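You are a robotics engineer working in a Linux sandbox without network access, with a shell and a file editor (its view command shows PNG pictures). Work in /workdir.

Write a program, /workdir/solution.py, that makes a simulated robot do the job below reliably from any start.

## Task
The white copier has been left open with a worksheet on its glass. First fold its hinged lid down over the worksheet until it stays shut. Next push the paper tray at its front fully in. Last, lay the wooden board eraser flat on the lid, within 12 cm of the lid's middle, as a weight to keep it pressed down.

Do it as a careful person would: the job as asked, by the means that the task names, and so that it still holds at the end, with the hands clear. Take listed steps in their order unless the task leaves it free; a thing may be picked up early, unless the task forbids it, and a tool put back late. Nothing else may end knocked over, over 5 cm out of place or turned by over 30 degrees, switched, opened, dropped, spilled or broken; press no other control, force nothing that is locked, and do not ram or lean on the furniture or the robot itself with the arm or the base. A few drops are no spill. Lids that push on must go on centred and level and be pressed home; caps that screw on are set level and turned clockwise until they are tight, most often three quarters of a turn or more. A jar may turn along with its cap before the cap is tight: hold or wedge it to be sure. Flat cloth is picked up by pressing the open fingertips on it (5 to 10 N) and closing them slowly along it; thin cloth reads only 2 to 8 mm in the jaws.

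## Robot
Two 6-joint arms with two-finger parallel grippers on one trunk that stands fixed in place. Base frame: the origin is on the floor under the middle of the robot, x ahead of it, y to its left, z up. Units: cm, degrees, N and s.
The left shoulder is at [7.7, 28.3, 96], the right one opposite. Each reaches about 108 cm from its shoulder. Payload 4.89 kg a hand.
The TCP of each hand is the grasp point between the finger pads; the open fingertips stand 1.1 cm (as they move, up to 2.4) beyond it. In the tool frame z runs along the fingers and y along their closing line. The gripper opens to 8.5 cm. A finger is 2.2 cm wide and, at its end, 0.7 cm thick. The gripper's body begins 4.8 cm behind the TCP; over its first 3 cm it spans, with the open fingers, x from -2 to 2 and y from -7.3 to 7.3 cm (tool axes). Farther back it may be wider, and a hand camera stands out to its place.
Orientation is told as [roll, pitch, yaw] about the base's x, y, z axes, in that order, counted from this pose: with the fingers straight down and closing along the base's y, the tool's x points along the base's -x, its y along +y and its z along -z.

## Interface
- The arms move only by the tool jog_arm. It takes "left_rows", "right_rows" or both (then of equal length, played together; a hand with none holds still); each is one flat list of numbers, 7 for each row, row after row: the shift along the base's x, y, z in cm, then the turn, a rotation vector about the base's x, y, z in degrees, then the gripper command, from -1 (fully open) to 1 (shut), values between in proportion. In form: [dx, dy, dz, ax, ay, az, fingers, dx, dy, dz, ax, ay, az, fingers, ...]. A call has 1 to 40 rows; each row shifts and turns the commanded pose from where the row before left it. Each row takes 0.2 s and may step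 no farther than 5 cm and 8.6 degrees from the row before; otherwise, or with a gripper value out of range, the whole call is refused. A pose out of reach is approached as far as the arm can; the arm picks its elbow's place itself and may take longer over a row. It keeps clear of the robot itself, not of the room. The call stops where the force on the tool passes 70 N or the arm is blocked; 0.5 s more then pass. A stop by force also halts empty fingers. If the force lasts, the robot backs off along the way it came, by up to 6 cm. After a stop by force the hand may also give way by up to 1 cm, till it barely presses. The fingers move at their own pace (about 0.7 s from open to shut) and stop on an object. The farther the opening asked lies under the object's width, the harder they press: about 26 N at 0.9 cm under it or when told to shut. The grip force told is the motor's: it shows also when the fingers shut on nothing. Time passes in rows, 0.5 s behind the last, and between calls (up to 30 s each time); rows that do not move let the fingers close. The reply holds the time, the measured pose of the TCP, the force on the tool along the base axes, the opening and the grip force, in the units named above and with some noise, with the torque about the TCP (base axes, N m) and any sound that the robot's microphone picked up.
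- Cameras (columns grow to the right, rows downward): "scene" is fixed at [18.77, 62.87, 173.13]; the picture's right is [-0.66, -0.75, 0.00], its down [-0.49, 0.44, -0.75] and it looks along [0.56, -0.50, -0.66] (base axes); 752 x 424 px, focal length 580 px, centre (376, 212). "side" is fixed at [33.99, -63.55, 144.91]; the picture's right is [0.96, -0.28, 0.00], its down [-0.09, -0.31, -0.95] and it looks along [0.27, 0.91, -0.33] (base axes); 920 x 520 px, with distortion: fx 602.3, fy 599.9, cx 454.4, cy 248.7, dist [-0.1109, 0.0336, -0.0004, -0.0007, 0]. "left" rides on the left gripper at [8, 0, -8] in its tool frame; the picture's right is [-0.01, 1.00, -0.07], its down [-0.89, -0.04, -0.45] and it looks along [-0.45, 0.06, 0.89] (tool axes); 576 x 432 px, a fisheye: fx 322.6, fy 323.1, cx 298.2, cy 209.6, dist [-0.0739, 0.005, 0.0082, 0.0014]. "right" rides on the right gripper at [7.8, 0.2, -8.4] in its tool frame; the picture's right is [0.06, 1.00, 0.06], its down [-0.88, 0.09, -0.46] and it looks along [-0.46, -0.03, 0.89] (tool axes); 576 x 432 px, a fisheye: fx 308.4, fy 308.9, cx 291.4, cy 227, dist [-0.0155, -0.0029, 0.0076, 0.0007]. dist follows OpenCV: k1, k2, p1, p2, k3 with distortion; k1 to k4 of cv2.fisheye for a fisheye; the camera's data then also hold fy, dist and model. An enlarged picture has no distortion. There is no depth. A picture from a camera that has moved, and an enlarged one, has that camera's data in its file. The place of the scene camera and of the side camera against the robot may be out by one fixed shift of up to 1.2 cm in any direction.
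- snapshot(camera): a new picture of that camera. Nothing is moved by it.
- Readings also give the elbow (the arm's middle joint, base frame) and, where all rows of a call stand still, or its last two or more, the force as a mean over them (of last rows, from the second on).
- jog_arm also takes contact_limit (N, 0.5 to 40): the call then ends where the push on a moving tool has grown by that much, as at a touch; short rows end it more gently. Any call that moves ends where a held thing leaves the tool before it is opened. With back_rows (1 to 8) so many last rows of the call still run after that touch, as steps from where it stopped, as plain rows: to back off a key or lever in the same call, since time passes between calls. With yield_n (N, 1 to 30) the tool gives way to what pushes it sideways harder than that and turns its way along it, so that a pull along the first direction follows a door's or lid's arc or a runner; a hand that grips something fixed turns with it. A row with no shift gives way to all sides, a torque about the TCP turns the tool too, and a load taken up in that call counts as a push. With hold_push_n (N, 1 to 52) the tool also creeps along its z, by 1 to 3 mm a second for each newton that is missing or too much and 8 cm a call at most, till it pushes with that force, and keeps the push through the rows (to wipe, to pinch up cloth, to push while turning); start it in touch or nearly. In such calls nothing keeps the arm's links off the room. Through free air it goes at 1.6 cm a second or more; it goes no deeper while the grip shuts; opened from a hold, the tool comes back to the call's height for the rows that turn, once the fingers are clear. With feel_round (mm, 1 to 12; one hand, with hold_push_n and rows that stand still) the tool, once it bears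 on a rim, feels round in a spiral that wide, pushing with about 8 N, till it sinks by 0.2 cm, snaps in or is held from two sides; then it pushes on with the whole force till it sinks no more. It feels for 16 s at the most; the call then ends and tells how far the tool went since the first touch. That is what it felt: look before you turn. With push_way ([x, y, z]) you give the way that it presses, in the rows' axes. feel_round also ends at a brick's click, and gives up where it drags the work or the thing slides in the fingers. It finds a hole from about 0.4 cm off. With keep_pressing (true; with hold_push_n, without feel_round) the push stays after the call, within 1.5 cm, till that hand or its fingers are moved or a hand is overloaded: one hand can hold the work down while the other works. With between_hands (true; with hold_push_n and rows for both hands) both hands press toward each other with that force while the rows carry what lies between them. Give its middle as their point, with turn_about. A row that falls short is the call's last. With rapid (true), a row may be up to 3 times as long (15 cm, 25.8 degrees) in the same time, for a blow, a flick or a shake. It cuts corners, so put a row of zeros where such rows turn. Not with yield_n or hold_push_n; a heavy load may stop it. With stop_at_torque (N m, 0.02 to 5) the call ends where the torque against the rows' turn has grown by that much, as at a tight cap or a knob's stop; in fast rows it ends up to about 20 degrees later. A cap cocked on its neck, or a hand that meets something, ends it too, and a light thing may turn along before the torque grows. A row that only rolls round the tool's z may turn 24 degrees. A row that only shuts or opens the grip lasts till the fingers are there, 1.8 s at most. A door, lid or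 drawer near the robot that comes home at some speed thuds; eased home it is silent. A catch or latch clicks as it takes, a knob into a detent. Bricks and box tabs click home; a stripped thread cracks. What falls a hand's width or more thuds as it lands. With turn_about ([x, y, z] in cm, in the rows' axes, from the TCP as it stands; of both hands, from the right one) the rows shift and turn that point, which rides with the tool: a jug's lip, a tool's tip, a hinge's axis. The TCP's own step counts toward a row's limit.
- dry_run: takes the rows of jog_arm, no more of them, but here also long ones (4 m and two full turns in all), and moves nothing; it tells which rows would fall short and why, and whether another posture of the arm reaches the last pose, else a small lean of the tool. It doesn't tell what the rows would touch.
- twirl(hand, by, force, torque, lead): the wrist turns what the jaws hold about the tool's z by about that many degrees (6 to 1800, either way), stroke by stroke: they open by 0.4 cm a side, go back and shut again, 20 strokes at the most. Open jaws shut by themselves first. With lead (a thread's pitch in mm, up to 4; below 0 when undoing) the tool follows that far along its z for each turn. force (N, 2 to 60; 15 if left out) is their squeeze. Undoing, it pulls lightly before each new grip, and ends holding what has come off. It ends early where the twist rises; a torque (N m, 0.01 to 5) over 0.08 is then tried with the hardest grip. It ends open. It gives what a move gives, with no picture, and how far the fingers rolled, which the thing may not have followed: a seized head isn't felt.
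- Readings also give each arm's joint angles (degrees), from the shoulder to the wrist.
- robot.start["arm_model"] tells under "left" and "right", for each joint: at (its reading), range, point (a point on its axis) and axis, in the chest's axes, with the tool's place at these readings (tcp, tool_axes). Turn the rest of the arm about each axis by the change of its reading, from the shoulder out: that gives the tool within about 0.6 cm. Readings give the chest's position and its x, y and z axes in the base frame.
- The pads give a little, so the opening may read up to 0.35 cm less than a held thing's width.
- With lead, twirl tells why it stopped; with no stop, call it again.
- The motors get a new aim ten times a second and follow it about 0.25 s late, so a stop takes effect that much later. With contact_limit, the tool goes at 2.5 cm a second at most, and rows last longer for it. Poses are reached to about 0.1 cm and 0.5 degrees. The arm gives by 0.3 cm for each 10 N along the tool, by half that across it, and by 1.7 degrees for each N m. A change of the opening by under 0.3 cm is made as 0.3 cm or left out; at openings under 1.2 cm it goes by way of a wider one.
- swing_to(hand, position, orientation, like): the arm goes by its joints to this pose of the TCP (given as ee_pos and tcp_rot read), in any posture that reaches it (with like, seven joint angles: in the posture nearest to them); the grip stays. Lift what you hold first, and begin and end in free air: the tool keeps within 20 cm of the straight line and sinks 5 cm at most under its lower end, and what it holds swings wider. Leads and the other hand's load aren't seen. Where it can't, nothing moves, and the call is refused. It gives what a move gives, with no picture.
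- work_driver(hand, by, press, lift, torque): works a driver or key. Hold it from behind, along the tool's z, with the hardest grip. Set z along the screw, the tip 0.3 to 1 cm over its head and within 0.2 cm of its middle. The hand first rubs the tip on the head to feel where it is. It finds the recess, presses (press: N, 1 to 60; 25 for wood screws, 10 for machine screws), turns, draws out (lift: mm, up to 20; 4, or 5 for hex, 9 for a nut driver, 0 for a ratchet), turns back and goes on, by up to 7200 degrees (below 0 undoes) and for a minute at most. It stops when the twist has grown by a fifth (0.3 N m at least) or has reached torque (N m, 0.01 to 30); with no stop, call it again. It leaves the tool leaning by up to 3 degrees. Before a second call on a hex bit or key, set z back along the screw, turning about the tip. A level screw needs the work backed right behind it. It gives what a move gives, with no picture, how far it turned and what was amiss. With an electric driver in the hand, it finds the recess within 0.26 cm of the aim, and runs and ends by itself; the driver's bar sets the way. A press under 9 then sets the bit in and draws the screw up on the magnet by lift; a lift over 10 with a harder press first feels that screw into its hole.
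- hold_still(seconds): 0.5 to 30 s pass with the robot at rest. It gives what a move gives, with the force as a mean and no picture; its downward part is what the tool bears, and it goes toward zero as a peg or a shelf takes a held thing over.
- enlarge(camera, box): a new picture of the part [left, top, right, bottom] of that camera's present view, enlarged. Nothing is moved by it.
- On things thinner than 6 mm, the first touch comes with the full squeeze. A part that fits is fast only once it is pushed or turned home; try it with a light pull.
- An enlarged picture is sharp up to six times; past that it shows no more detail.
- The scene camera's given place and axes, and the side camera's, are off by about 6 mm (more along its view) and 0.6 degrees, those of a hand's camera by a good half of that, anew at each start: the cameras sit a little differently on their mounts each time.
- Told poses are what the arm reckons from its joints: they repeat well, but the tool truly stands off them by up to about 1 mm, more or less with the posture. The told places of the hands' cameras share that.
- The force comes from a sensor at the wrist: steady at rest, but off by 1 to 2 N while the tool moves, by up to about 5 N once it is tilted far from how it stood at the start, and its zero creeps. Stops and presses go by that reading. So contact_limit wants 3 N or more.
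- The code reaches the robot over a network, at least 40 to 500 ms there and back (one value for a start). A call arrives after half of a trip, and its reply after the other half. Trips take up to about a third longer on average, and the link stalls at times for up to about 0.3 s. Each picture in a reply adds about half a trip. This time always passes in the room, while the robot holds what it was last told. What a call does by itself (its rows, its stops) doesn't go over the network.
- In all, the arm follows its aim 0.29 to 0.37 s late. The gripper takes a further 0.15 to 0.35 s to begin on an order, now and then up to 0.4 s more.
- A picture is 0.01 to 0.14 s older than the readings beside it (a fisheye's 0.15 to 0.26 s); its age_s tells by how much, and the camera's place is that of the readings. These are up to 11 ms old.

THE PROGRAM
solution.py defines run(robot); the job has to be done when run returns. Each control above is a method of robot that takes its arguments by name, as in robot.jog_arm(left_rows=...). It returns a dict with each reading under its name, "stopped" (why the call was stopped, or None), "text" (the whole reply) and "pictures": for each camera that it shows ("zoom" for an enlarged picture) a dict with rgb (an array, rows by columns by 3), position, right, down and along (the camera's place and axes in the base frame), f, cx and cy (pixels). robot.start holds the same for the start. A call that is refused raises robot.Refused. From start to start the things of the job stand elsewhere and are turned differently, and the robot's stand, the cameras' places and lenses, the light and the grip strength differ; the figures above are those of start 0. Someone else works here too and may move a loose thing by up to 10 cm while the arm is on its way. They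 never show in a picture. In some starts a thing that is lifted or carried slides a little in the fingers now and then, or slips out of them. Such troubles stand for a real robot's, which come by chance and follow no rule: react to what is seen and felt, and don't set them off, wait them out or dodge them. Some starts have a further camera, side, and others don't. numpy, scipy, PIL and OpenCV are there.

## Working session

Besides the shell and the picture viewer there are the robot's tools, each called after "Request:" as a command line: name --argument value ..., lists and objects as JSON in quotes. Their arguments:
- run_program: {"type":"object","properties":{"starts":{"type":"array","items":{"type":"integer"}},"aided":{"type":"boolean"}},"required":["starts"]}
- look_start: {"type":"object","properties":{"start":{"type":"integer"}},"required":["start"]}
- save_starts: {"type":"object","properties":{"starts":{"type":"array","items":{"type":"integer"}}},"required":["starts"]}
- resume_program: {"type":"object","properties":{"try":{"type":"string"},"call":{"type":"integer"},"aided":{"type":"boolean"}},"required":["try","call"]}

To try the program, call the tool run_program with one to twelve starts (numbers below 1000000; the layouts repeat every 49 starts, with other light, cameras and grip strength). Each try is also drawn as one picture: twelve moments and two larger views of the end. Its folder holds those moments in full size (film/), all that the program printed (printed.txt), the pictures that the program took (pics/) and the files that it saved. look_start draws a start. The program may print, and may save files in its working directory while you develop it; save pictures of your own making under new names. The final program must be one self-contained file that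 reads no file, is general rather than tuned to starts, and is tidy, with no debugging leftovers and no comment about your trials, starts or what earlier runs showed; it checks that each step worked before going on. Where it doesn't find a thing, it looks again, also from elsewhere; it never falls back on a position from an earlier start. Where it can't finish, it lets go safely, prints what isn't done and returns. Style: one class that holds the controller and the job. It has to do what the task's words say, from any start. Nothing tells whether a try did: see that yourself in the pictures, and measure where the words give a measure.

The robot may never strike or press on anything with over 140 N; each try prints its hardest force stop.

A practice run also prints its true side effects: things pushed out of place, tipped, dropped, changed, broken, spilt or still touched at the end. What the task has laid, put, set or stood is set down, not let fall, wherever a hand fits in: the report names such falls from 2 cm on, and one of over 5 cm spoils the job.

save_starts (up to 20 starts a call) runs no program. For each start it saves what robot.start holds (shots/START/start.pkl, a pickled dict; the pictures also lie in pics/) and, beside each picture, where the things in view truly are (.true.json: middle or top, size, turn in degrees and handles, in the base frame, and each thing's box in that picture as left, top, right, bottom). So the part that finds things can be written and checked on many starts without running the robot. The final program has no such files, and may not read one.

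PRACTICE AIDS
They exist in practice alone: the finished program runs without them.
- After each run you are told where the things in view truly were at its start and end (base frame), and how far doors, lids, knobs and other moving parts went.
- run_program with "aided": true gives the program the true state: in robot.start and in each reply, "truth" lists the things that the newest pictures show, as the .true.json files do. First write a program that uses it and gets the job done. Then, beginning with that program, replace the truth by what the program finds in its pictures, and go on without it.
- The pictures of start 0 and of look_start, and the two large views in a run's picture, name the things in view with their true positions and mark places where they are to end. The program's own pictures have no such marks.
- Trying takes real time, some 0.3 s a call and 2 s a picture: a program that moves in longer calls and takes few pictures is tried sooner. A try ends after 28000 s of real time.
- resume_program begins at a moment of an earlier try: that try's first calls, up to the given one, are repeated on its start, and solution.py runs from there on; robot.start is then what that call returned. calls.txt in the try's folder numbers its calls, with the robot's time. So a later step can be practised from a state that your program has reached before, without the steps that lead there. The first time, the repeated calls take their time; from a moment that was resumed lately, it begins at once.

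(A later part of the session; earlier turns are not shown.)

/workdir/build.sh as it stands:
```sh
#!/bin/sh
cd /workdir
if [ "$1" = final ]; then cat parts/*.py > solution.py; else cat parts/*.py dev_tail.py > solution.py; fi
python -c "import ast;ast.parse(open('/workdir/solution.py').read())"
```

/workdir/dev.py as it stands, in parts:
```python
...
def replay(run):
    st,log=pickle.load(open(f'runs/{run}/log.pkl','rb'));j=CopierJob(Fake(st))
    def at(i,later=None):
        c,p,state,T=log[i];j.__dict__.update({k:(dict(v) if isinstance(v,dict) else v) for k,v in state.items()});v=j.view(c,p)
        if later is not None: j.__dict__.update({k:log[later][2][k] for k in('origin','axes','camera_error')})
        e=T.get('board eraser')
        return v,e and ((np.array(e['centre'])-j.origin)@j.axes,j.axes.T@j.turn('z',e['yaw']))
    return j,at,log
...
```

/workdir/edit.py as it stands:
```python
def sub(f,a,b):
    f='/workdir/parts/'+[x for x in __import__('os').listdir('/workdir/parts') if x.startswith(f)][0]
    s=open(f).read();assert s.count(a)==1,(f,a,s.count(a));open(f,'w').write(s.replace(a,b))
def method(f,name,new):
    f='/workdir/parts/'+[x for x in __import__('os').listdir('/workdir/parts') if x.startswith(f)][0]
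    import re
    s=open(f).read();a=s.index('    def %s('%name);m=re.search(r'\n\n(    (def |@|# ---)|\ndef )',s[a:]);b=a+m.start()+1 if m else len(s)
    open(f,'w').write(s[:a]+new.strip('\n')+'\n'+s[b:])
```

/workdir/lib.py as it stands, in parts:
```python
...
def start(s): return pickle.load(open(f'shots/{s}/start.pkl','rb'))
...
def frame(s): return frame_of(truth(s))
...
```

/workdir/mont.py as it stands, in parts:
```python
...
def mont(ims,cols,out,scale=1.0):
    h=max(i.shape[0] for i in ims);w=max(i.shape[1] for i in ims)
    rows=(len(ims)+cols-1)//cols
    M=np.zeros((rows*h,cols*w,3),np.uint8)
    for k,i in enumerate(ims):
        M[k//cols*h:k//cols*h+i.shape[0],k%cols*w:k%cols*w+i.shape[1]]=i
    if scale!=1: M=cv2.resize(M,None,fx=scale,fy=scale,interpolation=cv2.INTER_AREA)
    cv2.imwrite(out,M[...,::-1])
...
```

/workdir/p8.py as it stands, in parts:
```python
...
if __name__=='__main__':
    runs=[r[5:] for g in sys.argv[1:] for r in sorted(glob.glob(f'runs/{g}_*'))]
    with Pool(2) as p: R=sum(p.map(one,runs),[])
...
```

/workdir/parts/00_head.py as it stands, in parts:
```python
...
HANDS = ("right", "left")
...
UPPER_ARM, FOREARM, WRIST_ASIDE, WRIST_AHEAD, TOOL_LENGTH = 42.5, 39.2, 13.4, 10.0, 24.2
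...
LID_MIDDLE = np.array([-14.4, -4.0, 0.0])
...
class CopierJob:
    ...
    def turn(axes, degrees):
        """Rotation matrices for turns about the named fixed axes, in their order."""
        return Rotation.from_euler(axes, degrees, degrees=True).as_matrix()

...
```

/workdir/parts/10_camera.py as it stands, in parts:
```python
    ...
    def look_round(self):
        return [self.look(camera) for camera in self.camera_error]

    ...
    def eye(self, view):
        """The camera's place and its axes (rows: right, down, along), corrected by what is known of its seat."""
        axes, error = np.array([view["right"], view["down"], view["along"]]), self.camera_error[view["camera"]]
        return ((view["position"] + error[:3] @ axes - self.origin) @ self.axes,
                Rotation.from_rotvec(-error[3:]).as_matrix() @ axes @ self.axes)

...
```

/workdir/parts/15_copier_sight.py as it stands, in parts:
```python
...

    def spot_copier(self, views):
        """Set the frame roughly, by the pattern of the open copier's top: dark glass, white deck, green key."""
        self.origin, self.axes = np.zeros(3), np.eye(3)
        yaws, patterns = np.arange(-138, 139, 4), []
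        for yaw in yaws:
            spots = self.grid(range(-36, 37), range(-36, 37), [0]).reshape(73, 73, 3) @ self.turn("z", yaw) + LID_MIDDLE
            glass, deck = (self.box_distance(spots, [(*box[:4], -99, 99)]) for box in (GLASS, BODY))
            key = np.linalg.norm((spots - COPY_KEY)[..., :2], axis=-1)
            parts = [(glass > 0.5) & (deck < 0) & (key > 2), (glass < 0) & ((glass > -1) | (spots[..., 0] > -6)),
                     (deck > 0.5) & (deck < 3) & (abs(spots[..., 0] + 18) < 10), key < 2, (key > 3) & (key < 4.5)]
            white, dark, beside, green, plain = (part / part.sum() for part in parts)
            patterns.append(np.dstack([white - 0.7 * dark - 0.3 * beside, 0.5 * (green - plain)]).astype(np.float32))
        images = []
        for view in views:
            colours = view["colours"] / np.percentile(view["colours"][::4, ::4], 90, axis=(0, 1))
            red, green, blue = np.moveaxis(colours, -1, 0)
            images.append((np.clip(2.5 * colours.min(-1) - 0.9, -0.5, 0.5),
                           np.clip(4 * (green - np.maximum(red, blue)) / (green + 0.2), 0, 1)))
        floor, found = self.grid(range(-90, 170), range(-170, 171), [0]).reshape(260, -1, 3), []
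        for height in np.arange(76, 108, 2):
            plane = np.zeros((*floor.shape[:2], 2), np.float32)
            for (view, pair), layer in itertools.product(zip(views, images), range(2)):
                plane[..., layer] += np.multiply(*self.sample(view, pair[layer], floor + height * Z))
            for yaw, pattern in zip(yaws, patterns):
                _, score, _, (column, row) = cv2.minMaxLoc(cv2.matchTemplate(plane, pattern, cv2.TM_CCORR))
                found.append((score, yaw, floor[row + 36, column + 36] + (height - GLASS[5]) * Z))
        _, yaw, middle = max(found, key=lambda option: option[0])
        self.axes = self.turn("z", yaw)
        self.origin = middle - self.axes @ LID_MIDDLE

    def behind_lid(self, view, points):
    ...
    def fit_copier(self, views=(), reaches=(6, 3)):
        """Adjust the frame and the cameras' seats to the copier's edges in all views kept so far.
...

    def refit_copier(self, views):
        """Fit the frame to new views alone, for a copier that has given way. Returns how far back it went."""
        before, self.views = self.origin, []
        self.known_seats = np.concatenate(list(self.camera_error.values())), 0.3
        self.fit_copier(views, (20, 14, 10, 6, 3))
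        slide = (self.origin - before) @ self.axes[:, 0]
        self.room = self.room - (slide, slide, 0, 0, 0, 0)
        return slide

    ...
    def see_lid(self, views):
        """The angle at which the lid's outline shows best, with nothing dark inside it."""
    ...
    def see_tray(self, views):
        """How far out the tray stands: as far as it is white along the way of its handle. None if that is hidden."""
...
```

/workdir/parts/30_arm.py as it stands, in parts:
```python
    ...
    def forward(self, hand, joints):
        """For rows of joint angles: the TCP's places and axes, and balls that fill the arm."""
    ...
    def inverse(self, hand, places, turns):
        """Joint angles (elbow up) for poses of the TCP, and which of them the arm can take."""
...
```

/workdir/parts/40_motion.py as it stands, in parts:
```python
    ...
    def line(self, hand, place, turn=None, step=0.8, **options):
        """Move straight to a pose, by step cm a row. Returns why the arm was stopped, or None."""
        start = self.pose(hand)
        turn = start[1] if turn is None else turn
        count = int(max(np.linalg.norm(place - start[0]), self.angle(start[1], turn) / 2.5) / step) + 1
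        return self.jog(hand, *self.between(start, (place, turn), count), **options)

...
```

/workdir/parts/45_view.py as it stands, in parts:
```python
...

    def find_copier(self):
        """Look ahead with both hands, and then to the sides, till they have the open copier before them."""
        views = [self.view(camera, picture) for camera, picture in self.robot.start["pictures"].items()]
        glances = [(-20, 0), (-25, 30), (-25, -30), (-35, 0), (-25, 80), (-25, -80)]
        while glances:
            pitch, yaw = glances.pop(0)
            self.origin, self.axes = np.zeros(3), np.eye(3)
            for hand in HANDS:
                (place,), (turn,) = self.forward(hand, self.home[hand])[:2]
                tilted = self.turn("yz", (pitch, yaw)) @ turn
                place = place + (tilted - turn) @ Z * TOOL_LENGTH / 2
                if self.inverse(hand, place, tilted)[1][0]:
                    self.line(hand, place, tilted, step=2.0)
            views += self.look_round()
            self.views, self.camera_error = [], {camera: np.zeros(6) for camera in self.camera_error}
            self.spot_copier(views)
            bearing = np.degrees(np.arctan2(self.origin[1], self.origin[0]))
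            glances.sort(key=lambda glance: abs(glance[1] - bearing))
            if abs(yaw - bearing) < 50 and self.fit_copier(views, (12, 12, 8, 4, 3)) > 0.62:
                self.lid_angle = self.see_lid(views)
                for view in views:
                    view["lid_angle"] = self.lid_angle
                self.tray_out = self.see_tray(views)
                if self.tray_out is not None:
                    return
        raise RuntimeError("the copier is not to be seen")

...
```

View /workdir/v/s42.png

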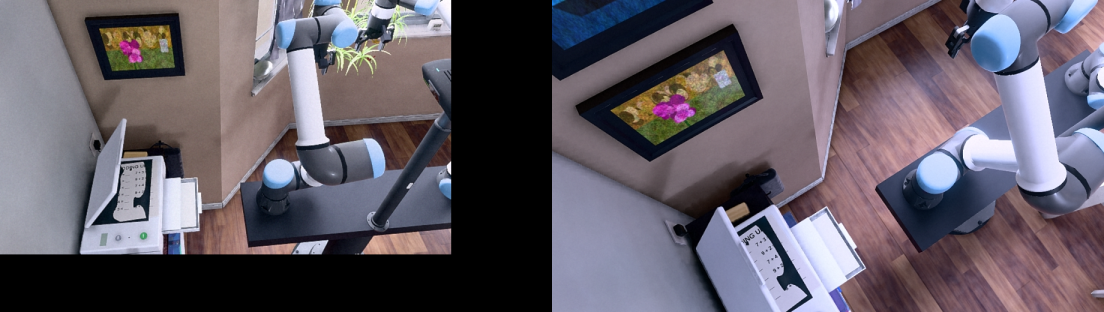

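```bash
cd /workdir && OMP_NUM_THREADS=1 timeout 560 python sim.py "[42]" "range(10)" | cut -c1-330; ./build.sh
```

```text
42/0 l l (-14.1 -27.4 -5) m0.75 r1.03 PICK l [0.0, 16.0, 16.0, 1.3, 0.0, 0.0] LAID 0 least 1.34 pick w3a 1.34 cpu 2s t 91
42/1 l l (-20.7 -25.6 -6) m-0.98 r0.31 |l [-90, 0, -32, 0, 0] [2.6, -2.2]| (-18.2 -27.8 -6) m0.98 r1.29 PICK l [0.0, -20.0, -12.0, -1.3, 0.0, 0.0] LAID 0 least 1.55 lay cam 1.55 cpu 8s t 129
42/2 l l (-9.8 -30.2 -30) m1.52 r2.42 PICK l [180.0, -4.0, -1.0, 0.0, 0.0, 0.0] LAID 0 least 1.63 lay cpl 1.66 cpu 2s t 88
42/3 l l (-17.4 -27.0 -22) m1.10 r1.85 PICK l [180.0, -24.0, -7.0, -3.1, 0.0, 0.0] LAID 0 least 1.58 lay w3a 1.58 cpu 2s t 92
42/4 l l (-17.1 -28.2 -12) m1.21 r1.89 PICK l [180.0, -24.0, -10.5, -1.3, 0.0, 0.0] LAID 0 least 1.60 lay w3a 1.62 cpu 2s t 90
42/5 l l (-12.4 -29.1 81) m1.50 r2.20 PICK l [0.0, 2.0, 4.0, -0.5, 0.0, 0.0] LAID 0 least 0.53 lay blk 1.88 cpu 2s t 93
42/6 l l (-12.2 -28.0 -7) m1.05 r1.39 PICK l [180.0, -16.0, -12.0, -0.5, 0.0, 0.0] LAID 0 least 1.63 lay cpl 1.63 cpu 2s t 91
42/7 l l (-7.0 -28.7 84) m1.04 r1.35 PICK l [180.0, -16.0, -12.0, -0.5, 0.0, 0.0] LAID 0 least 1.43 lay w3a 1.57 cpu 2s t 91
42/8 l l (-19.9 -29.5 -71) m1.52 r2.36 PICK l [0.0, 0.0, 0.0, 0.0, 0.0, 0.0] LAID 0 least 0.56 lay blk 1.72 cpu 2s t 94
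42/9 l l (-21.9 -30.7 -31) m1.43 r2.22 PICK l [0.0, -10.0, 8.5, 0.0, 0.0, 0.0] LAID 0 least 0.61 lay cpl 1.55 cpu 2s t 96
```

Request:
run_program --starts '[42,189,287,200,211]'

```text
start 42: the program ran to its end; ended at 167 s after 64 calls; force stops 0; side effects: none; picture: runs/043_start42/film.png
truly, at the start (base frame, cm): copier lid middle [11.3, 109.5, 103.1], turned to 55.6 degrees (shut 0.0, open 80.0); copier paper tray middle [6.9, 89.6, 80.5], slid to 9.44 (shut 0.0, open 22.0); board eraser middle [34.4, 104.0, 81.2], turned 85.0 degrees
truly, at the end (base frame, cm): copier lid middle [11.2, 104.0, 90.8], turned to -0.0 degrees (shut 0.0, open 80.0); copier paper tray middle [6.9, 99.0, 80.5], slid to 0.0 (shut 0.0, open 22.0); board eraser middle [11.0, 104.0, 93.4], turned 65.0 degrees
truly, parts that move: copier lid turns from 0 (shut) to 80 (open) degrees: 55.6 at the start, -0 to 55.6 on the way, -0 at the end; copier paper tray slides from 0 (shut) to 220 (open) mm: 94.4 at the start, -0 to 94.4 on the way, 0 at the end; copier power key slides from 0 (shut) to 3 (open) mm: -0 at the start, -0 to -0 on the way, -0 at the end; copier copy key slides from 0 (shut) to 3 (open) mm: -0 at the start, -0 to -0 on the way, -0 at the end

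start 189: the program ran to its end; ended at 80 s after 31 calls; force stops 0; side effects: none; picture: runs/043_start189/film.png
truly, at the start (base frame, cm): copier lid middle [11.3, 109.5, 103.1], turned to 55.6 degrees (shut 0.0, open 80.0); copier paper tray middle [6.9, 89.6, 80.5], slid to 9.44 (shut 0.0, open 22.0); board eraser middle [34.4, 104.0, 81.2], turned 85.0 degrees
truly, at the end (base frame, cm): copier lid middle [11.3, 109.5, 103.1], turned to 55.6 degrees (shut 0.0, open 80.0); copier paper tray middle [6.9, 89.6, 80.5], slid to 9.44 (shut 0.0, open 22.0); board eraser middle [34.4, 104.0, 81.2], turned 85.0 degrees
truly, parts that move: copier lid turns from 0 (shut) to 80 (open) degrees: 55.6 at the start, 55.6 to 55.6 on the way, 55.6 at the end; copier paper tray slides from 0 (shut) to 220 (open) mm: 94.4 at the start, 94.4 to 94.4 on the way, 94.4 at the end

start 287: the program ran to its end; ended at 232 s after 90 calls; force stops 0; side effects: none; picture: runs/043_start287/film.png
truly, at the start (base frame, cm): copier lid middle [11.3, 109.5, 103.1], turned to 55.6 degrees (shut 0.0, open 80.0); copier paper tray middle [6.9, 89.6, 80.5], slid to 9.44 (shut 0.0, open 22.0); board eraser middle [34.5, 104.0, 81.2], turned 85.0 degrees
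truly, at the end (base frame, cm): copier lid middle [11.2, 103.9, 90.8], turned to -0.0 degrees (shut 0.0, open 80.0); copier paper tray middle [7.0, 99.0, 80.5], slid to 0.0 (shut 0.0, open 22.0); board eraser middle [11.0, 104.1, 93.4], turned 74.0 degrees
truly, parts that move: copier lid turns from 0 (shut) to 80 (open) degrees: 55.6 at the start, -0 to 55.6 on the way, -0 at the end; copier paper tray slides from 0 (shut) to 220 (open) mm: 94.4 at the start, -0 to 94.4 on the way, 0 at the end; copier power key slides from 0 (shut) to 3 (open) mm: -0 at the start, -0 to -0 on the way, -0 at the end; copier copy key slides from 0 (shut) to 3 (open) mm: -0 at the start, -0 to -0 on the way, -0 at the end

start 200: the program ran to its end; ended at 159 s after 60 calls; force stops 0; side effects: none; picture: runs/043_start200/film.png
truly, at the start (base frame, cm): copier lid middle [85.4, -24.4, 102.4], turned to 50.0 degrees (shut 0.0, open 80.0); copier paper tray middle [67.3, -21.6, 80.8], slid to 8.43 (shut 0.0, open 22.0); board eraser middle [83.1, -49.4, 81.5], turned -38.0 degrees
truly, at the end (base frame, cm): copier lid middle [81.0, -24.8, 91.1], turned to -0.0 degrees (shut 0.0, open 80.0); copier paper tray middle [75.7, -20.9, 80.8], slid to 0.0 (shut 0.0, open 22.0); board eraser middle [81.2, -24.9, 93.7], turned -26.0 degrees
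truly, parts that move: copier lid turns from 0 (shut) to 80 (open) degrees: 50 at the start, -0 to 50 on the way, -0 at the end; copier paper tray slides from 0 (shut) to 220 (open) mm: 84.3 at the start, -0 to 84.3 on the way, 0 at the end; copier power key slides from 0 (shut) to 3 (open) mm: -0 at the start, -0 to -0 on the way, -0 at the end; copier copy key slides from 0 (shut) to 3 (open) mm: -0 at the start, -0 to -0 on the way, -0 at the end

start 211: the program ran to its end; ended at 158 s after 64 calls; force stops 0; side effects: none; picture: runs/043_start211/film.png
truly, at the start (base frame, cm): copier lid middle [82.5, 22.0, 102.4], turned to 50.0 degrees (shut 0.0, open 80.0); copier paper tray middle [64.3, 10.5, 80.7], slid to 11.75 (shut 0.0, open 22.0); board eraser middle [90.5, -3.4, 81.4], turned 12.0 degrees
truly, at the end (base frame, cm): copier lid middle [79.3, 19.0, 91.0], turned to -0.0 degrees (shut 0.0, open 80.0); copier paper tray middle [72.8, 18.6, 80.7], slid to 0.0 (shut 0.0, open 22.0); board eraser middle [76.2, 16.2, 93.6], turned 12.0 degrees
truly, parts that move: copier lid turns from 0 (shut) to 80 (open) degrees: 50 at the start, -0 to 50 on the way, -0 at the end; copier paper tray slides from 0 (shut) to 220 (open) mm: 117.5 at the start, -0 to 117.5 on the way, 0 at the end; copier copy key slides from 0 (shut) to 3 (open) mm: -0 at the start, -0 to -0 on the way, -0 at the end; copier power key slides from 0 (shut) to 3 (open) mm: -0 at the start, -0 to -0 on the way, -0 at the end
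```

```bash
cd /workdir && python odd.py 042; sed '/^SURVEY/q' runs/042_start42/printed.txt | grep -v "view" | cut -c1-130
```

```text
sed: can't read runs/042_start42/printed.txt: No such file or directory
```

```bash
cd /workdir && python odd.py 043; grep -v "view" runs/043_start189/printed.txt | grep -v '^ *$' | cut -c1-150; echo; sed '/^SURVEY/q' runs/043_start42/printed.txt | grep -v "view" | cut -c1-110
python - <<'EOF'
from dev import *
j,at,log=replay('043_start189')
ims=[]
for i,l in enumerate(log):
    if l[0]=='left' and i>3:
        im=l[1]['rgb'].copy();cv2.putText(im,str(i),(5,40),0,1.3,(255,255,0),3);ims.append(im)
mont(ims,3,'v/s42.png',0.6)
EOF
```

```text
189 d0 p0 s0 short cop 0.20 0.20 grasp F 1 
      TROUBLE RuntimeError('the copier is not to be seen') 
      Nothing is done: the copier is not to be seen.
200 d0 p1 s1 short -0.28 -0.12 cop 0.88 0.84 grasp 1.14/1.45 F 1 L19 T4 S2 P1 L2 W0
211 d0 p1 s1 short 0.07 -0.29 cop 0.86 0.80 grasp 1.01/1.12 F 1 L8 T5 S1 P3 L1 W0
287 d1 p2 s2 short 0.30 -0.41 cop 0.88 0.85 grasp 0.80/1.09 -0.26/0.61 1.10/1.56 F 2 L2 T7 S2 P8 D18 L4 W1
42 d0 p1 s2 short -0.11 -0.77 cop 0.91 0.90 grasp 0.83/0.99 F 1 L4 T6 S2 P2 L1 W1
  2.0 r 5 [ 42.76   2.76 134.95] F [-0.1  0.1 -0.3] op 8.52 gap -41.93 
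  15.4 r 17 [ 39.57   7.7  135.43] F [ 0.6  0.1 -0.2] op 8.52 gap -43.68 
  19.8 l 17 [ 24.67  35.76 137.63] F [-0.4 -0.8 -0.6] op 8.52 gap -28.82 
COPIER share 0.20 [43.04 99.82 82.24] -0.58  0.9s
  34.0 r 10 [ 42.98   5.24 135.34] F [-0.5  1.1 -0.5] op 8.52 gap -43.46 
COPIER share 0.20 [ 42.89 101.21  82.03] 0.39  1.1s
  48.3 r 7 [ 45.61   2.76 136.52] F [ 0.7  1.  -0.5] op 8.52 gap -43.42 
  62.0 r 7 [ 43.01   0.14 135.35] F [0.2 0.8 0.2] op 8.52 gap -43.54 
  77.6 r 10 [ 39.53  -2.16 135.31] F [-0.8  0.4 -0.1] op 8.52 gap -43.71 
TROUBLE RuntimeError('the copier is not to be seen')
Nothing is done: the copier is not to be seen.
END t 77.6

  1.6 r 4 [ 42.43   5.6  131.07] F [ 0.2 -0.3  0. ] op 8.52 gap -41.59 
  14.2 r 17 [ 39.24  10.76 131.38] F [ 0.3  0.1 -0.8] op 8.52 gap -43.43 
  18.4 l 17 [ 31.43  41.32 138.25] F [-0.2  0.1 -0.1] op 8.52 gap -35.61 
COPIER share 0.91 [  7.18 118.09  91.79] 89.52  0.9s
LID 55.5 None
TRAY 9.4 None
STROKE left [[-180.0, 35.0, 180.0], [180.0, 35.0, -180.0]]
  32.7 l 4 [-76.57 -24.9   46.45] F [-0.   0.1 -0.1] op 0.0 gap 6.99 
  plan 44 0.3s room 4.33
  39.9 l 30 [-10.55  -4.03  26.91] F [0.6 0.3 0.2] op 0.0 gap 4.36 
  47.9 l 36 [-26.74  -4.02   4.58] F [ 1.9 -0.1  3.3] op 0.0 gap 1.97 
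  53.2 l 35 [-26.84  -4.     2.52] F [-0.9  0.9  2.6] op 0.0 gap -0.11 12 stopped in row 23 (left hand): the f
  55.9 l 9 [-26.77  -4.02   2.5 ] F [0.7 1.3 3. ] op 0.0 gap -0.11 20 stopped in row 9 (left hand): the force 
SHORT -0.11
  58.5 l 9 [-27.71  -4.01   9.43] F [ 1.   0.1 -0.5] op 0.0 gap 6.78 
LID 0.0 None
COPIER share 0.90 [  7.12 118.02  91.69] 89.53  0.5s
STROKE left [[30.0, 55.0, 90.0], [30.0, 80.0, 120.0]]
  plan 26 0.2s room 0.59
  67.8 l 28 [-51.54   7.27  -8.3 ] F [-3.5  0.8 -0.1] op 0.0 gap 2.91 
  71.8 l 15 [-49.57   5.31  -9.36] F [-3.8  1.4 -0.6] op 0.0 gap 0.64 15
  80.0 l 36 [-38.53   4.67 -10.5 ] F [-4.6  1.7 -0.5] op 0.0 gap -2.14 35
  84.1 l 26 [-36.92   4.65 -10.49] F [-5.8  1.9 -1. ] op 0.0 gap -2.09 7 stopped in row 17 (left hand): the fo
SHORT -0.77
  85.5 l 3 [-38.9    4.7  -10.49] F [-3.   1.7 -0.9] op 0.0 gap -2.10 
  88.7 l 12 [-45.15   5.17  -9.77] F [-2.9  1.3 -1. ] op 0.0 gap -1.23 
COPIER share 0.90 [  7.09 118.    91.69] 89.54  0.6s
TRAY 0.0 None
SURVEY right [-16.  -23.5  -8.8]
```

View /workdir/v/s42.png

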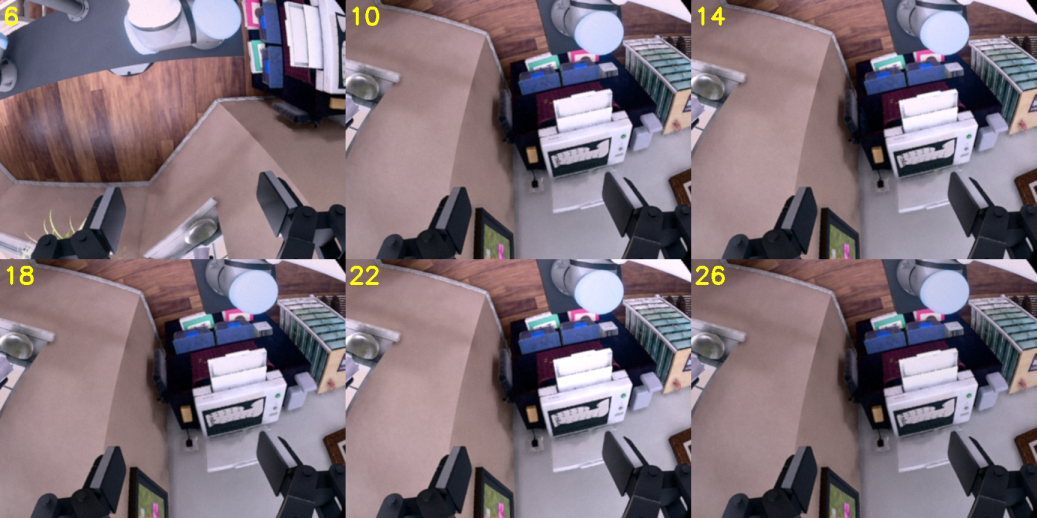

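```bash
cd /workdir && python - <<'EOF'
from edit import *
s=open('parts/15_copier_sight.py').read()
if 'def spot_copier(self, views):\n        """Set the frame roughly' in s:
    sub('15','''        """Set the frame roughly, by the pattern of the open copier's top: dark glass, white deck, green key."""''','''        """Likely frames, the best first, by the pattern of the open copier's top: dark glass, white deck, green key."""''')
    sub('15','''        _, yaw, middle = max(found, key=lambda option: option[0])
        self.axes = self.turn("z", yaw)
        self.origin = middle - self.axes @ LID_MIDDLE
''','''        frames = []
        for _, yaw, middle in sorted(found, key=lambda option: -option[0]):
            axes = self.turn("z", yaw)
            if all(np.linalg.norm(middle - axes @ LID_MIDDLE - origin) > 12 for origin, _ in frames):
                frames.append((middle - axes @ LID_MIDDLE, axes))
        return frames
''')
EOF
cat > g24.py <<'EOF'
from dev import *
np.set_printoptions(precision=0,suppress=True,linewidth=220)
j,at,log=replay('043_start189');o,y=frame(189)
V=[at(i)[0] for i in range(12)]
def rank(F): return next((k for k,f in enumerate(F) if np.linalg.norm(f[0]-o)<6),None)
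for name,vs in [('all',V),('first8',V[:8]),('last4',V[8:])]+[(v['camera'],[v]) for v in V[8:]]:
    F=j.spot_copier(vs);print(name,'rank of true',rank(F),[f[0] for f in F[:4]])
ims=[]
for v in V[8:]:
    c=v['colours']/np.percentile(v['colours'][::4,::4],90,axis=(0,1));r,g,b=np.moveaxis(c,-1,0)
    w=np.clip(2.5*c.min(-1)-.9,-.5,.5)+.5;gr=np.clip(4*(g-np.maximum(r,b))/(g+.2),0,1)
    ims.append((np.dstack([w*(1-gr),np.maximum(w,gr),w*(1-gr)])*255).astype(np.uint8))
mont([ims[0],ims[3]],2,'v/s42.png',0.5)
EOF
OMP_NUM_THREADS=2 python g24.py
```

```text
all rank of true 2 [array([ 44., 101.,  82.]), array([39., 87., 80.]), array([  7., 117.,  92.]), array([39., 79., 90.])]
first8 rank of true None [array([ 45., 101.,  82.]), array([43., 82., 78.]), array([ 6., 31., 78.]), array([39., 79., 90.])]
last4 rank of true 0 [array([  7., 117.,  92.]), array([-15.,  67.,  92.]), array([45., 98., 82.]), array([-5., 67., 84.])]
scene rank of true 0 [array([  9., 118.,  88.]), array([ -1., 115., 108.]), array([-12.,  71.,  78.]), array([ 48., 102.,  78.])]
right rank of true 17 [array([-30.,  93.,  80.]), array([-20.,  79.,  78.]), array([  1.,  48., 102.]), array([-18.,  72.,  90.])]
left rank of true 0 [array([  6., 119.,  90.]), array([  0., 130.,  82.]), array([ 12., 109.,  96.]), array([ -8., 139.,  78.])]
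side rank of true None [array([ 83.,  69., 100.]), array([92., 71., 92.]), array([102.,  65.,  80.]), array([ 74.,  70., 108.])]
```

View /workdir/v/s42.png

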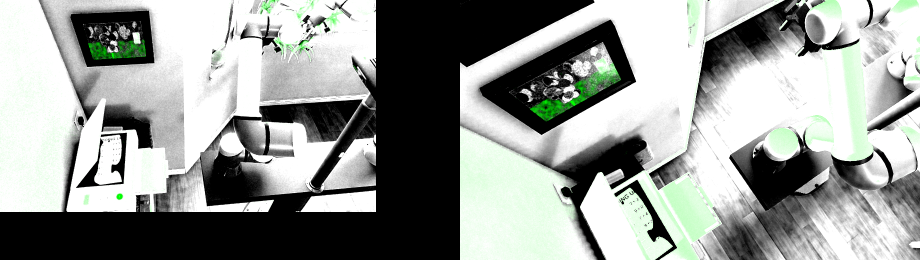

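```bash
cd /workdir && python - <<'EOF'
from edit import *
if 'def place_copier' not in open('parts/15_copier_sight.py').read():
    sub('15','''    def refit_copier(self, views):''','''    def place_copier(self, views):
        """Try the likely frames in the newest views in turn. Tells whether the copier's edges fit one of them."""
        cameras = list(self.camera_error)
        self.camera_error = {camera: np.zeros(6) for camera in cameras}
        for origin, axes in self.spot_copier(views[-len(cameras):])[:4]:
            self.origin, self.axes, self.views = origin, axes, []
            self.camera_error = {camera: np.zeros(6) for camera in cameras}
            if self.fit_copier(views, (12, 12, 8, 4, 3)) > 0.62:
                return True
        return False

    def refit_copier(self, views):''')
    sub('15','''"""Likely frames, the best first, by the pattern of the open copier's top: dark glass, white deck, green key."""''','''"""Likely frames, the best first, by the look of the open copier's top: dark glass, white deck, green key."""''')
    method('45','find_copier','''
    def glance(self, pitch, yaw):
        """Tilt and turn both hands where they began, in the base frame, and take pictures with all cameras."""
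        self.origin, self.axes = np.zeros(3), np.eye(3)
        for hand in HANDS:
            (place,), (turn,) = self.forward(hand, self.home[hand])[:2]
            tilted = self.turn("yz", (pitch, yaw)) @ turn
            places = place + np.outer((0.5, 1), (tilted - turn) @ Z * TOOL_LENGTH)
            possible = self.inverse(hand, places, tilted)[1]
            if possible.any():
                self.line(hand, places[possible][0], tilted, step=2.0)
        return self.look_round()

    def find_copier(self):
        """Look ahead with both hands, and then to the sides, till they have had the open copier before them."""
        views = [self.view(camera, picture) for camera, picture in self.robot.start["pictures"].items()]
        glances, looked = [(-20, 0), (-25, 30), (-25, -30), (-25, 80), (-25, -80), (-35, 0)], []
        while glances:
            pitch, yaw = glances.pop(0)
            views += self.glance(pitch, yaw)
            looked.append(yaw)
            if not self.place_copier(views):
                continue
            bearing = np.degrees(np.arctan2(self.origin[1], self.origin[0]))
            glances.sort(key=lambda glance: abs(glance[1] - bearing))
            if abs(np.array(looked) - bearing).min() < 50:
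                self.lid_angle = self.see_lid(views)
                for view in views:
                    view["lid_angle"] = self.lid_angle
                self.tray_out = self.see_tray(views)
                if self.tray_out is not None:
                    return
        raise RuntimeError("the copier is not to be seen")
''')
EOF
cat > g25.py <<'EOF'
from dev import *
from multiprocessing import Pool
def one(a):
    run,n=a;j,at,log=replay(run);k=len(j.camera_error)
    o=frame(189)[0] if '189' in run else log[-1][2]['origin']
    V=[at(i)[0] for i in range(n*k)];sh=[];f0=j.fit_copier
    j.fit_copier=lambda *a:(sh.append(round(float(f0(*a)),2)),sh[-1])[1]
    F=[];s0=j.spot_copier;j.spot_copier=lambda v:(F.extend(s0(v)),F)[1]
    ok=j.place_copier(V);err=round(float(np.linalg.norm(j.origin-o)),1);n0=len(sh);wrong=0
    for j.origin,j.axes in F[n0:4]:
        j.views=[];j.camera_error={c:np.zeros(6) for c in j.camera_error};s=j.fit_copier(V,(12,12,8,4,3))
        if np.linalg.norm(j.origin-o)>3: wrong=max(wrong,s)
    return run,n,ok,err,sh[:n0],wrong
runs=[(r[5:],2) for g in ('034','036','039','040','043') for r in sorted(glob.glob(f'runs/{g}_*'))]+[('043_start%d'%s,3) for s in (42,189,287)]
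with Pool(2) as p: R=p.map(one,runs,1)
for r in R:
    if not r[2] or r[3]>1 or len(r[4])>1 or r[4][-1]<.8 or '043' in r[0]: print(*r)
print(len(R),'highest share of a wrong place',max(r[5] for r in R))
EOF
OMP_NUM_THREADS=1 timeout 575 python g25.py; ./build.sh
```

```text
040_start158 2 True 0.2 [0.75] 0.16
043_start189 2 False 88.4 [0.22, 0.07, 0.0, 0.3] 0
043_start200 2 True 0.3 [0.88] 0.18
043_start211 2 True 0.3 [0.86] 0.24
043_start287 2 True 0.5 [0.9] 0.61
043_start42 2 True 0.7 [0.92] 0.18
043_start42 3 True 0.2 [0.91] 0.37
043_start189 3 True 0.3 [0.89] 0.34
043_start287 3 True 0.4 [0.88] 0.22
56 highest share of a wrong place 0.61
```

```bash
cd /workdir && for f in runs/0{25,34,36,39,40,43}_*/printed.txt; do grep -m1 "^COPIER" $f | awk '{print $3}'; done | sort -n | head -6 | tr '\n' ' '; python - <<'EOF'
from dev import *
np.set_printoptions(precision=1,suppress=True)
j,at,log=replay('043_start287');V=[at(i)[0] for i in range(8)];o=frame(287)[0]
for j.origin,j.axes in j.spot_copier(V[4:])[:4]:
    a=j.origin-o;j.views=[];j.camera_error={c:np.zeros(6) for c in j.camera_error};s=j.fit_copier(V,(12,12,8,4,3));b=j.origin-o
    print(a,b,round(s,2),'again',round(j.fit_copier([],(12,8,4,3)),2),j.origin-o)
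EOF
```

```text
0.20 0.75 0.86 0.86 0.86 0.86 [0.9 0.3 0.6] [-0.5  0.1  0.1] 0.9 again 0.9 [-0.5  0.1  0.1]
[  4.9  12.1 -11.4] [ 3.6 -0.   0.2] 0.61 again 0.78 [ 3.5 -0.3  0.4]
[ 27.2 -22.8  -7.4] [ 26.7 -24.6  -7.4] 0.18 again 0.15 [ 24.5 -24.8  -7.7]
[ 38.4 -17.8 -13.4] [ 36.3 -21.6  -6.7] 0.23 again 0.22 [ 36.3 -21.6  -6.9]
```

```bash
cd /workdir && python - <<'EOF'
from edit import *
sub('15','''        for origin, axes in self.spot_copier(views[-len(cameras):])[:4]:
''','''        for (origin, axes), enough in zip(self.spot_copier(views[-len(cameras):]), (0.62, 0.72, 0.72, 0.72)):
''')
sub('15','''(12, 12, 8, 4, 3)) > 0.62:''','''(12, 12, 8, 4, 3)) > enough:''')
EOF
./build.sh
```

```text
(no output)
```

Request:
run_program --starts '[189,91,140,238,336,385,434,483]'

```text
start 189: the program ran to its end; ended at 251 s after 92 calls; force stops 0; side effects: none; picture: runs/044_start189/film.png
truly, at the start (base frame, cm): copier lid middle [11.3, 109.5, 103.1], turned to 55.6 degrees (shut 0.0, open 80.0); copier paper tray middle [6.9, 89.6, 80.5], slid to 9.44 (shut 0.0, open 22.0); board eraser middle [34.4, 104.0, 81.2], turned 85.0 degrees
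truly, at the end (base frame, cm): copier lid middle [11.2, 104.0, 90.8], turned to -0.0 degrees (shut 0.0, open 80.0); copier paper tray middle [6.9, 99.0, 80.5], slid to 0.0 (shut 0.0, open 22.0); board eraser middle [11.0, 103.9, 93.4], turned 55.0 degrees
truly, parts that move: copier lid turns from 0 (shut) to 80 (open) degrees: 55.6 at the start, -0 to 55.6 on the way, -0 at the end; copier paper tray slides from 0 (shut) to 220 (open) mm: 94.4 at the start, -0 to 94.4 on the way, 0 at the end; copier power key slides from 0 (shut) to 3 (open) mm: -0 at the start, -0 to -0 on the way, -0 at the end; copier copy key slides from 0 (shut) to 3 (open) mm: -0 at the start, -0 to -0 on the way, -0 at the end

start 91: the program ran to its end; ended at 172 s after 67 calls; force stops 0; side effects: none; picture: runs/044_start91/film.png
truly, at the start (base frame, cm): copier lid middle [11.3, 109.5, 103.1], turned to 55.6 degrees (shut 0.0, open 80.0); copier paper tray middle [6.9, 89.6, 80.5], slid to 9.44 (shut 0.0, open 22.0); board eraser middle [34.4, 104.0, 81.2], turned 85.0 degrees
truly, at the end (base frame, cm): copier lid middle [11.9, 105.3, 90.8], turned to -0.0 degrees (shut 0.0, open 80.0); copier paper tray middle [7.3, 98.3, 80.5], slid to 2.28 (shut 0.0, open 22.0); board eraser middle [11.2, 103.9, 93.4], turned 76.0 degrees
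truly, parts that move: copier lid turns from 0 (shut) to 80 (open) degrees: 55.6 at the start, -0 to 55.6 on the way, -0 at the end; copier paper tray slides from 0 (shut) to 220 (open) mm: 94.4 at the start, 22.8 to 94.4 on the way, 22.8 at the end; copier power key slides from 0 (shut) to 3 (open) mm: -0 at the start, -0 to -0 on the way, -0 at the end; copier copy key slides from 0 (shut) to 3 (open) mm: -0 at the start, -0 to -0 on the way, -0 at the end

start 140: the program ran to its end; ended at 158 s after 69 calls; force stops 0; side effects: none; picture: runs/044_start140/film.png
truly, at the start (base frame, cm): copier lid middle [11.3, 109.5, 103.1], turned to 55.6 degrees (shut 0.0, open 80.0); copier paper tray middle [6.9, 89.6, 80.5], slid to 9.44 (shut 0.0, open 22.0); board eraser middle [34.4, 104.0, 81.2], turned 85.0 degrees
truly, at the end (base frame, cm): copier lid middle [11.2, 104.0, 90.8], turned to -0.0 degrees (shut 0.0, open 80.0); copier paper tray middle [6.9, 99.0, 80.5], slid to 0.0 (shut 0.0, open 22.0); board eraser middle [11.1, 103.8, 93.4], turned 75.0 degrees
truly, parts that move: copier lid turns from 0 (shut) to 80 (open) degrees: 55.6 at the start, -0 to 55.6 on the way, -0 at the end; copier paper tray slides from 0 (shut) to 220 (open) mm: 94.4 at the start, -0 to 94.4 on the way, 0 at the end; copier power key slides from 0 (shut) to 3 (open) mm: -0 at the start, -0 to -0 on the way, -0 at the end; copier copy key slides from 0 (shut) to 3 (open) mm: -0 at the start, -0 to -0 on the way, -0 at the end

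start 238: the program ran to its end; ended at 219 s after 92 calls; force stops 0; side effects: board eraser was dropped, not set down; board eraser was let fall 15 cm into its place; picture: runs/044_start238/film.png
truly, at the start (base frame, cm): copier lid middle [11.3, 109.5, 103.1], turned to 55.6 degrees (shut 0.0, open 80.0); copier paper tray middle [6.9, 89.6, 80.5], slid to 9.44 (shut 0.0, open 22.0); board eraser middle [34.4, 104.0, 81.2], turned 85.0 degrees
truly, at the end (base frame, cm): copier lid middle [11.2, 104.0, 90.8], turned to -0.0 degrees (shut 0.0, open 80.0); copier paper tray middle [6.9, 99.0, 80.5], slid to 0.0 (shut 0.0, open 22.0); board eraser middle [33.7, 103.5, 81.2], turned 103.0 degrees; copier power key middle [-10.2, 105.5, 89.7], slid to -0.0 (shut 0.0, open 0.3); copier copy key middle [-10.3, 96.0, 89.7], slid to -0.0 (shut 0.0, open 0.3); pocket paint case middle [-29.6, 97.1, 85.3], turned 0.0 degrees; pencil box middle [-28.0, 111.6, 82.4], turned 0.0 degrees; copier middle [6.9, 100.8, 84.4], turned 0.0 degrees
truly, parts that move: copier lid turns from 0 (shut) to 80 (open) degrees: 55.6 at the start, -0 to 55.6 on the way, -0 at the end; copier paper tray slides from 0 (shut) to 220 (open) mm: 94.4 at the start, -0 to 94.4 on the way, 0 at the end; copier power key slides from 0 (shut) to 3 (open) mm: -0 at the start, -0 to -0 on the way, -0 at the end; copier copy key slides from 0 (shut) to 3 (open) mm: -0 at the start, -0 to -0 on the way, -0 at the end

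start 336: the program ran to its end; ended at 202 s after 79 calls; force stops 0; side effects: none; picture: runs/044_start336/film.png
truly, at the start (base frame, cm): copier lid middle [11.3, 109.5, 103.1], turned to 55.6 degrees (shut 0.0, open 80.0); copier paper tray middle [6.9, 89.6, 80.5], slid to 9.44 (shut 0.0, open 22.0); board eraser middle [34.4, 104.0, 81.2], turned 85.0 degrees
truly, at the end (base frame, cm): copier lid middle [12.1, 105.6, 90.8], turned to -0.0 degrees (shut 0.0, open 80.0); copier paper tray middle [7.3, 98.8, 80.5], slid to 2.18 (shut 0.0, open 22.0); board eraser middle [11.1, 104.1, 93.4], turned 66.0 degrees
truly, parts that move: copier lid turns from 0 (shut) to 80 (open) degrees: 55.6 at the start, -0 to 55.6 on the way, -0 at the end; copier paper tray slides from 0 (shut) to 220 (open) mm: 94.4 at the start, 21.8 to 94.4 on the way, 21.8 at the end; copier power key slides from 0 (shut) to 3 (open) mm: -0 at the start, -0 to -0 on the way, -0 at the end; copier copy key slides from 0 (shut) to 3 (open) mm: -0 at the start, -0 to -0 on the way, -0 at the end

start 385: the program ran to its end; ended at 200 s after 77 calls; force stops 0; side effects: none; picture: runs/044_start385/film.png
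truly, at the start (base frame, cm): copier lid middle [11.3, 109.5, 103.1], turned to 55.6 degrees (shut 0.0, open 80.0); copier paper tray middle [6.9, 89.6, 80.5], slid to 9.44 (shut 0.0, open 22.0); board eraser middle [34.4, 104.0, 81.2], turned 85.0 degrees
truly, at the end (base frame, cm): copier lid middle [11.2, 104.0, 90.8], turned to -0.0 degrees (shut 0.0, open 80.0); copier paper tray middle [6.9, 99.0, 80.5], slid to 0.0 (shut 0.0, open 22.0); board eraser middle [11.0, 103.9, 93.4], turned 75.0 degrees
truly, parts that move: copier lid turns from 0 (shut) to 80 (open) degrees: 55.6 at the start, -0 to 55.6 on the way, -0 at the end; copier paper tray slides from 0 (shut) to 220 (open) mm: 94.4 at the start, -0 to 94.4 on the way, 0 at the end; copier power key slides from 0 (shut) to 3 (open) mm: -0 at the start, -0 to -0 on the way, -0 at the end; copier copy key slides from 0 (shut) to 3 (open) mm: -0 at the start, -0 to -0 on the way, -0 at the end

start 434: the program ran to its end; ended at 198 s after 81 calls; force stops 0; side effects: none; picture: runs/044_start434/film.png
truly, at the start (base frame, cm): copier lid middle [11.3, 109.5, 103.1], turned to 55.6 degrees (shut 0.0, open 80.0); copier paper tray middle [6.9, 89.6, 80.5], slid to 9.44 (shut 0.0, open 22.0); board eraser middle [34.5, 104.0, 81.2], turned 85.0 degrees
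truly, at the end (base frame, cm): copier lid middle [11.2, 104.0, 90.8], turned to -0.0 degrees (shut 0.0, open 80.0); copier paper tray middle [7.0, 99.0, 80.5], slid to 0.0 (shut 0.0, open 22.0); board eraser middle [11.1, 103.7, 93.4], turned 85.0 degrees
truly, parts that move: copier lid turns from 0 (shut) to 80 (open) degrees: 55.6 at the start, -0 to 55.6 on the way, -0 at the end; copier paper tray slides from 0 (shut) to 220 (open) mm: 94.4 at the start, -0 to 94.4 on the way, 0 at the end; copier power key slides from 0 (shut) to 3 (open) mm: -0 at the start, -0 to -0 on the way, -0 at the end; copier copy key slides from 0 (shut) to 3 (open) mm: -0 at the start, -0 to -0 on the way, -0 at the end

start 483: the program ran to its end; ended at 180 s after 67 calls; force stops 0; side effects: none; picture: runs/044_start483/film.png
truly, at the start (base frame, cm): copier lid middle [11.3, 109.5, 103.1], turned to 55.6 degrees (shut 0.0, open 80.0); copier paper tray middle [6.9, 89.6, 80.5], slid to 9.44 (shut 0.0, open 22.0); board eraser middle [34.4, 104.0, 81.2], turned 85.0 degrees
truly, at the end (base frame, cm): copier lid middle [11.2, 104.0, 90.8], turned to -0.0 degrees (shut 0.0, open 80.0); copier paper tray middle [6.9, 99.0, 80.5], slid to 0.0 (shut 0.0, open 22.0); board eraser middle [10.8, 104.0, 93.4], turned 75.0 degrees
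truly, parts that move: copier lid turns from 0 (shut) to 80 (open) degrees: 55.6 at the start, -0 to 55.6 on the way, -0 at the end; copier paper tray slides from 0 (shut) to 220 (open) mm: 94.4 at the start, -0 to 94.4 on the way, 0 at the end; copier power key slides from 0 (shut) to 3 (open) mm: -0 at the start, -0 to -0 on the way, -0 at the end; copier copy key slides from 0 (shut) to 3 (open) mm: -0 at the start, -0 to -0 on the way, -0 at the end
```

```bash
cd /workdir && python odd.py $(ls runs | tail -1 | cut -c1-3)
```

```text
140 d0 p1 s2 short -0.03 -0.54 cop 0.84 0.82 grasp 0.80/1.11 F 3 L3 T5 S2 P2 L2 W2
189 d1 p2 s2 short -0.21 -0.65 cop 0.22 0.00 grasp 0.80/1.09 -1.17/0.23 0.90/1.09 F 1 L5 T4 S1 P1 D17 L1 W0
238 d0 p1 s26 short 0.16 -0.63 cop 0.89 0.87 grasp 0.80/1.10 F 2 L3 T6 S3 P5 L1 
      LAY 145.3 l 18 [-12.27 -23.98 7.23] F [-0.5 0.2 0. ] op 2.48 gap 3.14 12 stopped in row 5 (left hand): the held thing left the tool; the comman 
      ERASER None  
      ERASER None  
      ERASER None  
      ERASER None  
      TROUBLE RuntimeError('the eraser is not to be seen') 
      ERASER None  
      ERASER None  
      ERASER None  
      ERASER None  
      TROUBLE RuntimeError('the eraser is not to be seen') 
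      ERASER None  
      ERASER None  
      ERASER None  
      ERASER None  
      TROUBLE RuntimeError('the eraser is not to be seen') 
      Not done: lay the eraser on the lid (the eraser is not to be seen).
336 d0 p1 s2 short -0.18 -0.53 cop 0.25 0.03 grasp 0.84/0.99 F 2 L6 T13 S1 P3 L2 W1 
      PICK 160.0 l 12 [-11.96 -28.2 -8.14] F [-0.4 -1.5 -1.1] op 6.49 gap 1.09 7 stopped in row 12 (left hand): the force on the tool changed by as muc
385 d0 p1 s2 short 0.17 -0.54 cop 0.18 0.02 grasp 0.80/1.09 F 1 L4 T2 S1 P12 L2 W0 
      TRAY 120.2 l 25 [-37.15 4.64 -10.39] F [-1.5 0.3 -1.9] op 0.0 gap -2.12 7 heard: thud stopped in row 15 (left hand): the force on the tool changed by as m
434 d0 p2 s2 short 0.18 -0.36 cop 0.89 0.82 grasp 0.79/1.07 1.38/2.19 F 2 L5 T9 S2 P2 L2 W1
483 d0 p1 s2 short -0.54 0.08 cop 0.92 0.91 grasp 0.78/1.05 F 3 L4 T10 S3 P6 L3 W0
91 d0 p1 s2 short -0.33 -0.37 cop 0.87 0.77 grasp 0.76/1.05 F 2 L4 T12 S1 P4 L2 W1
```

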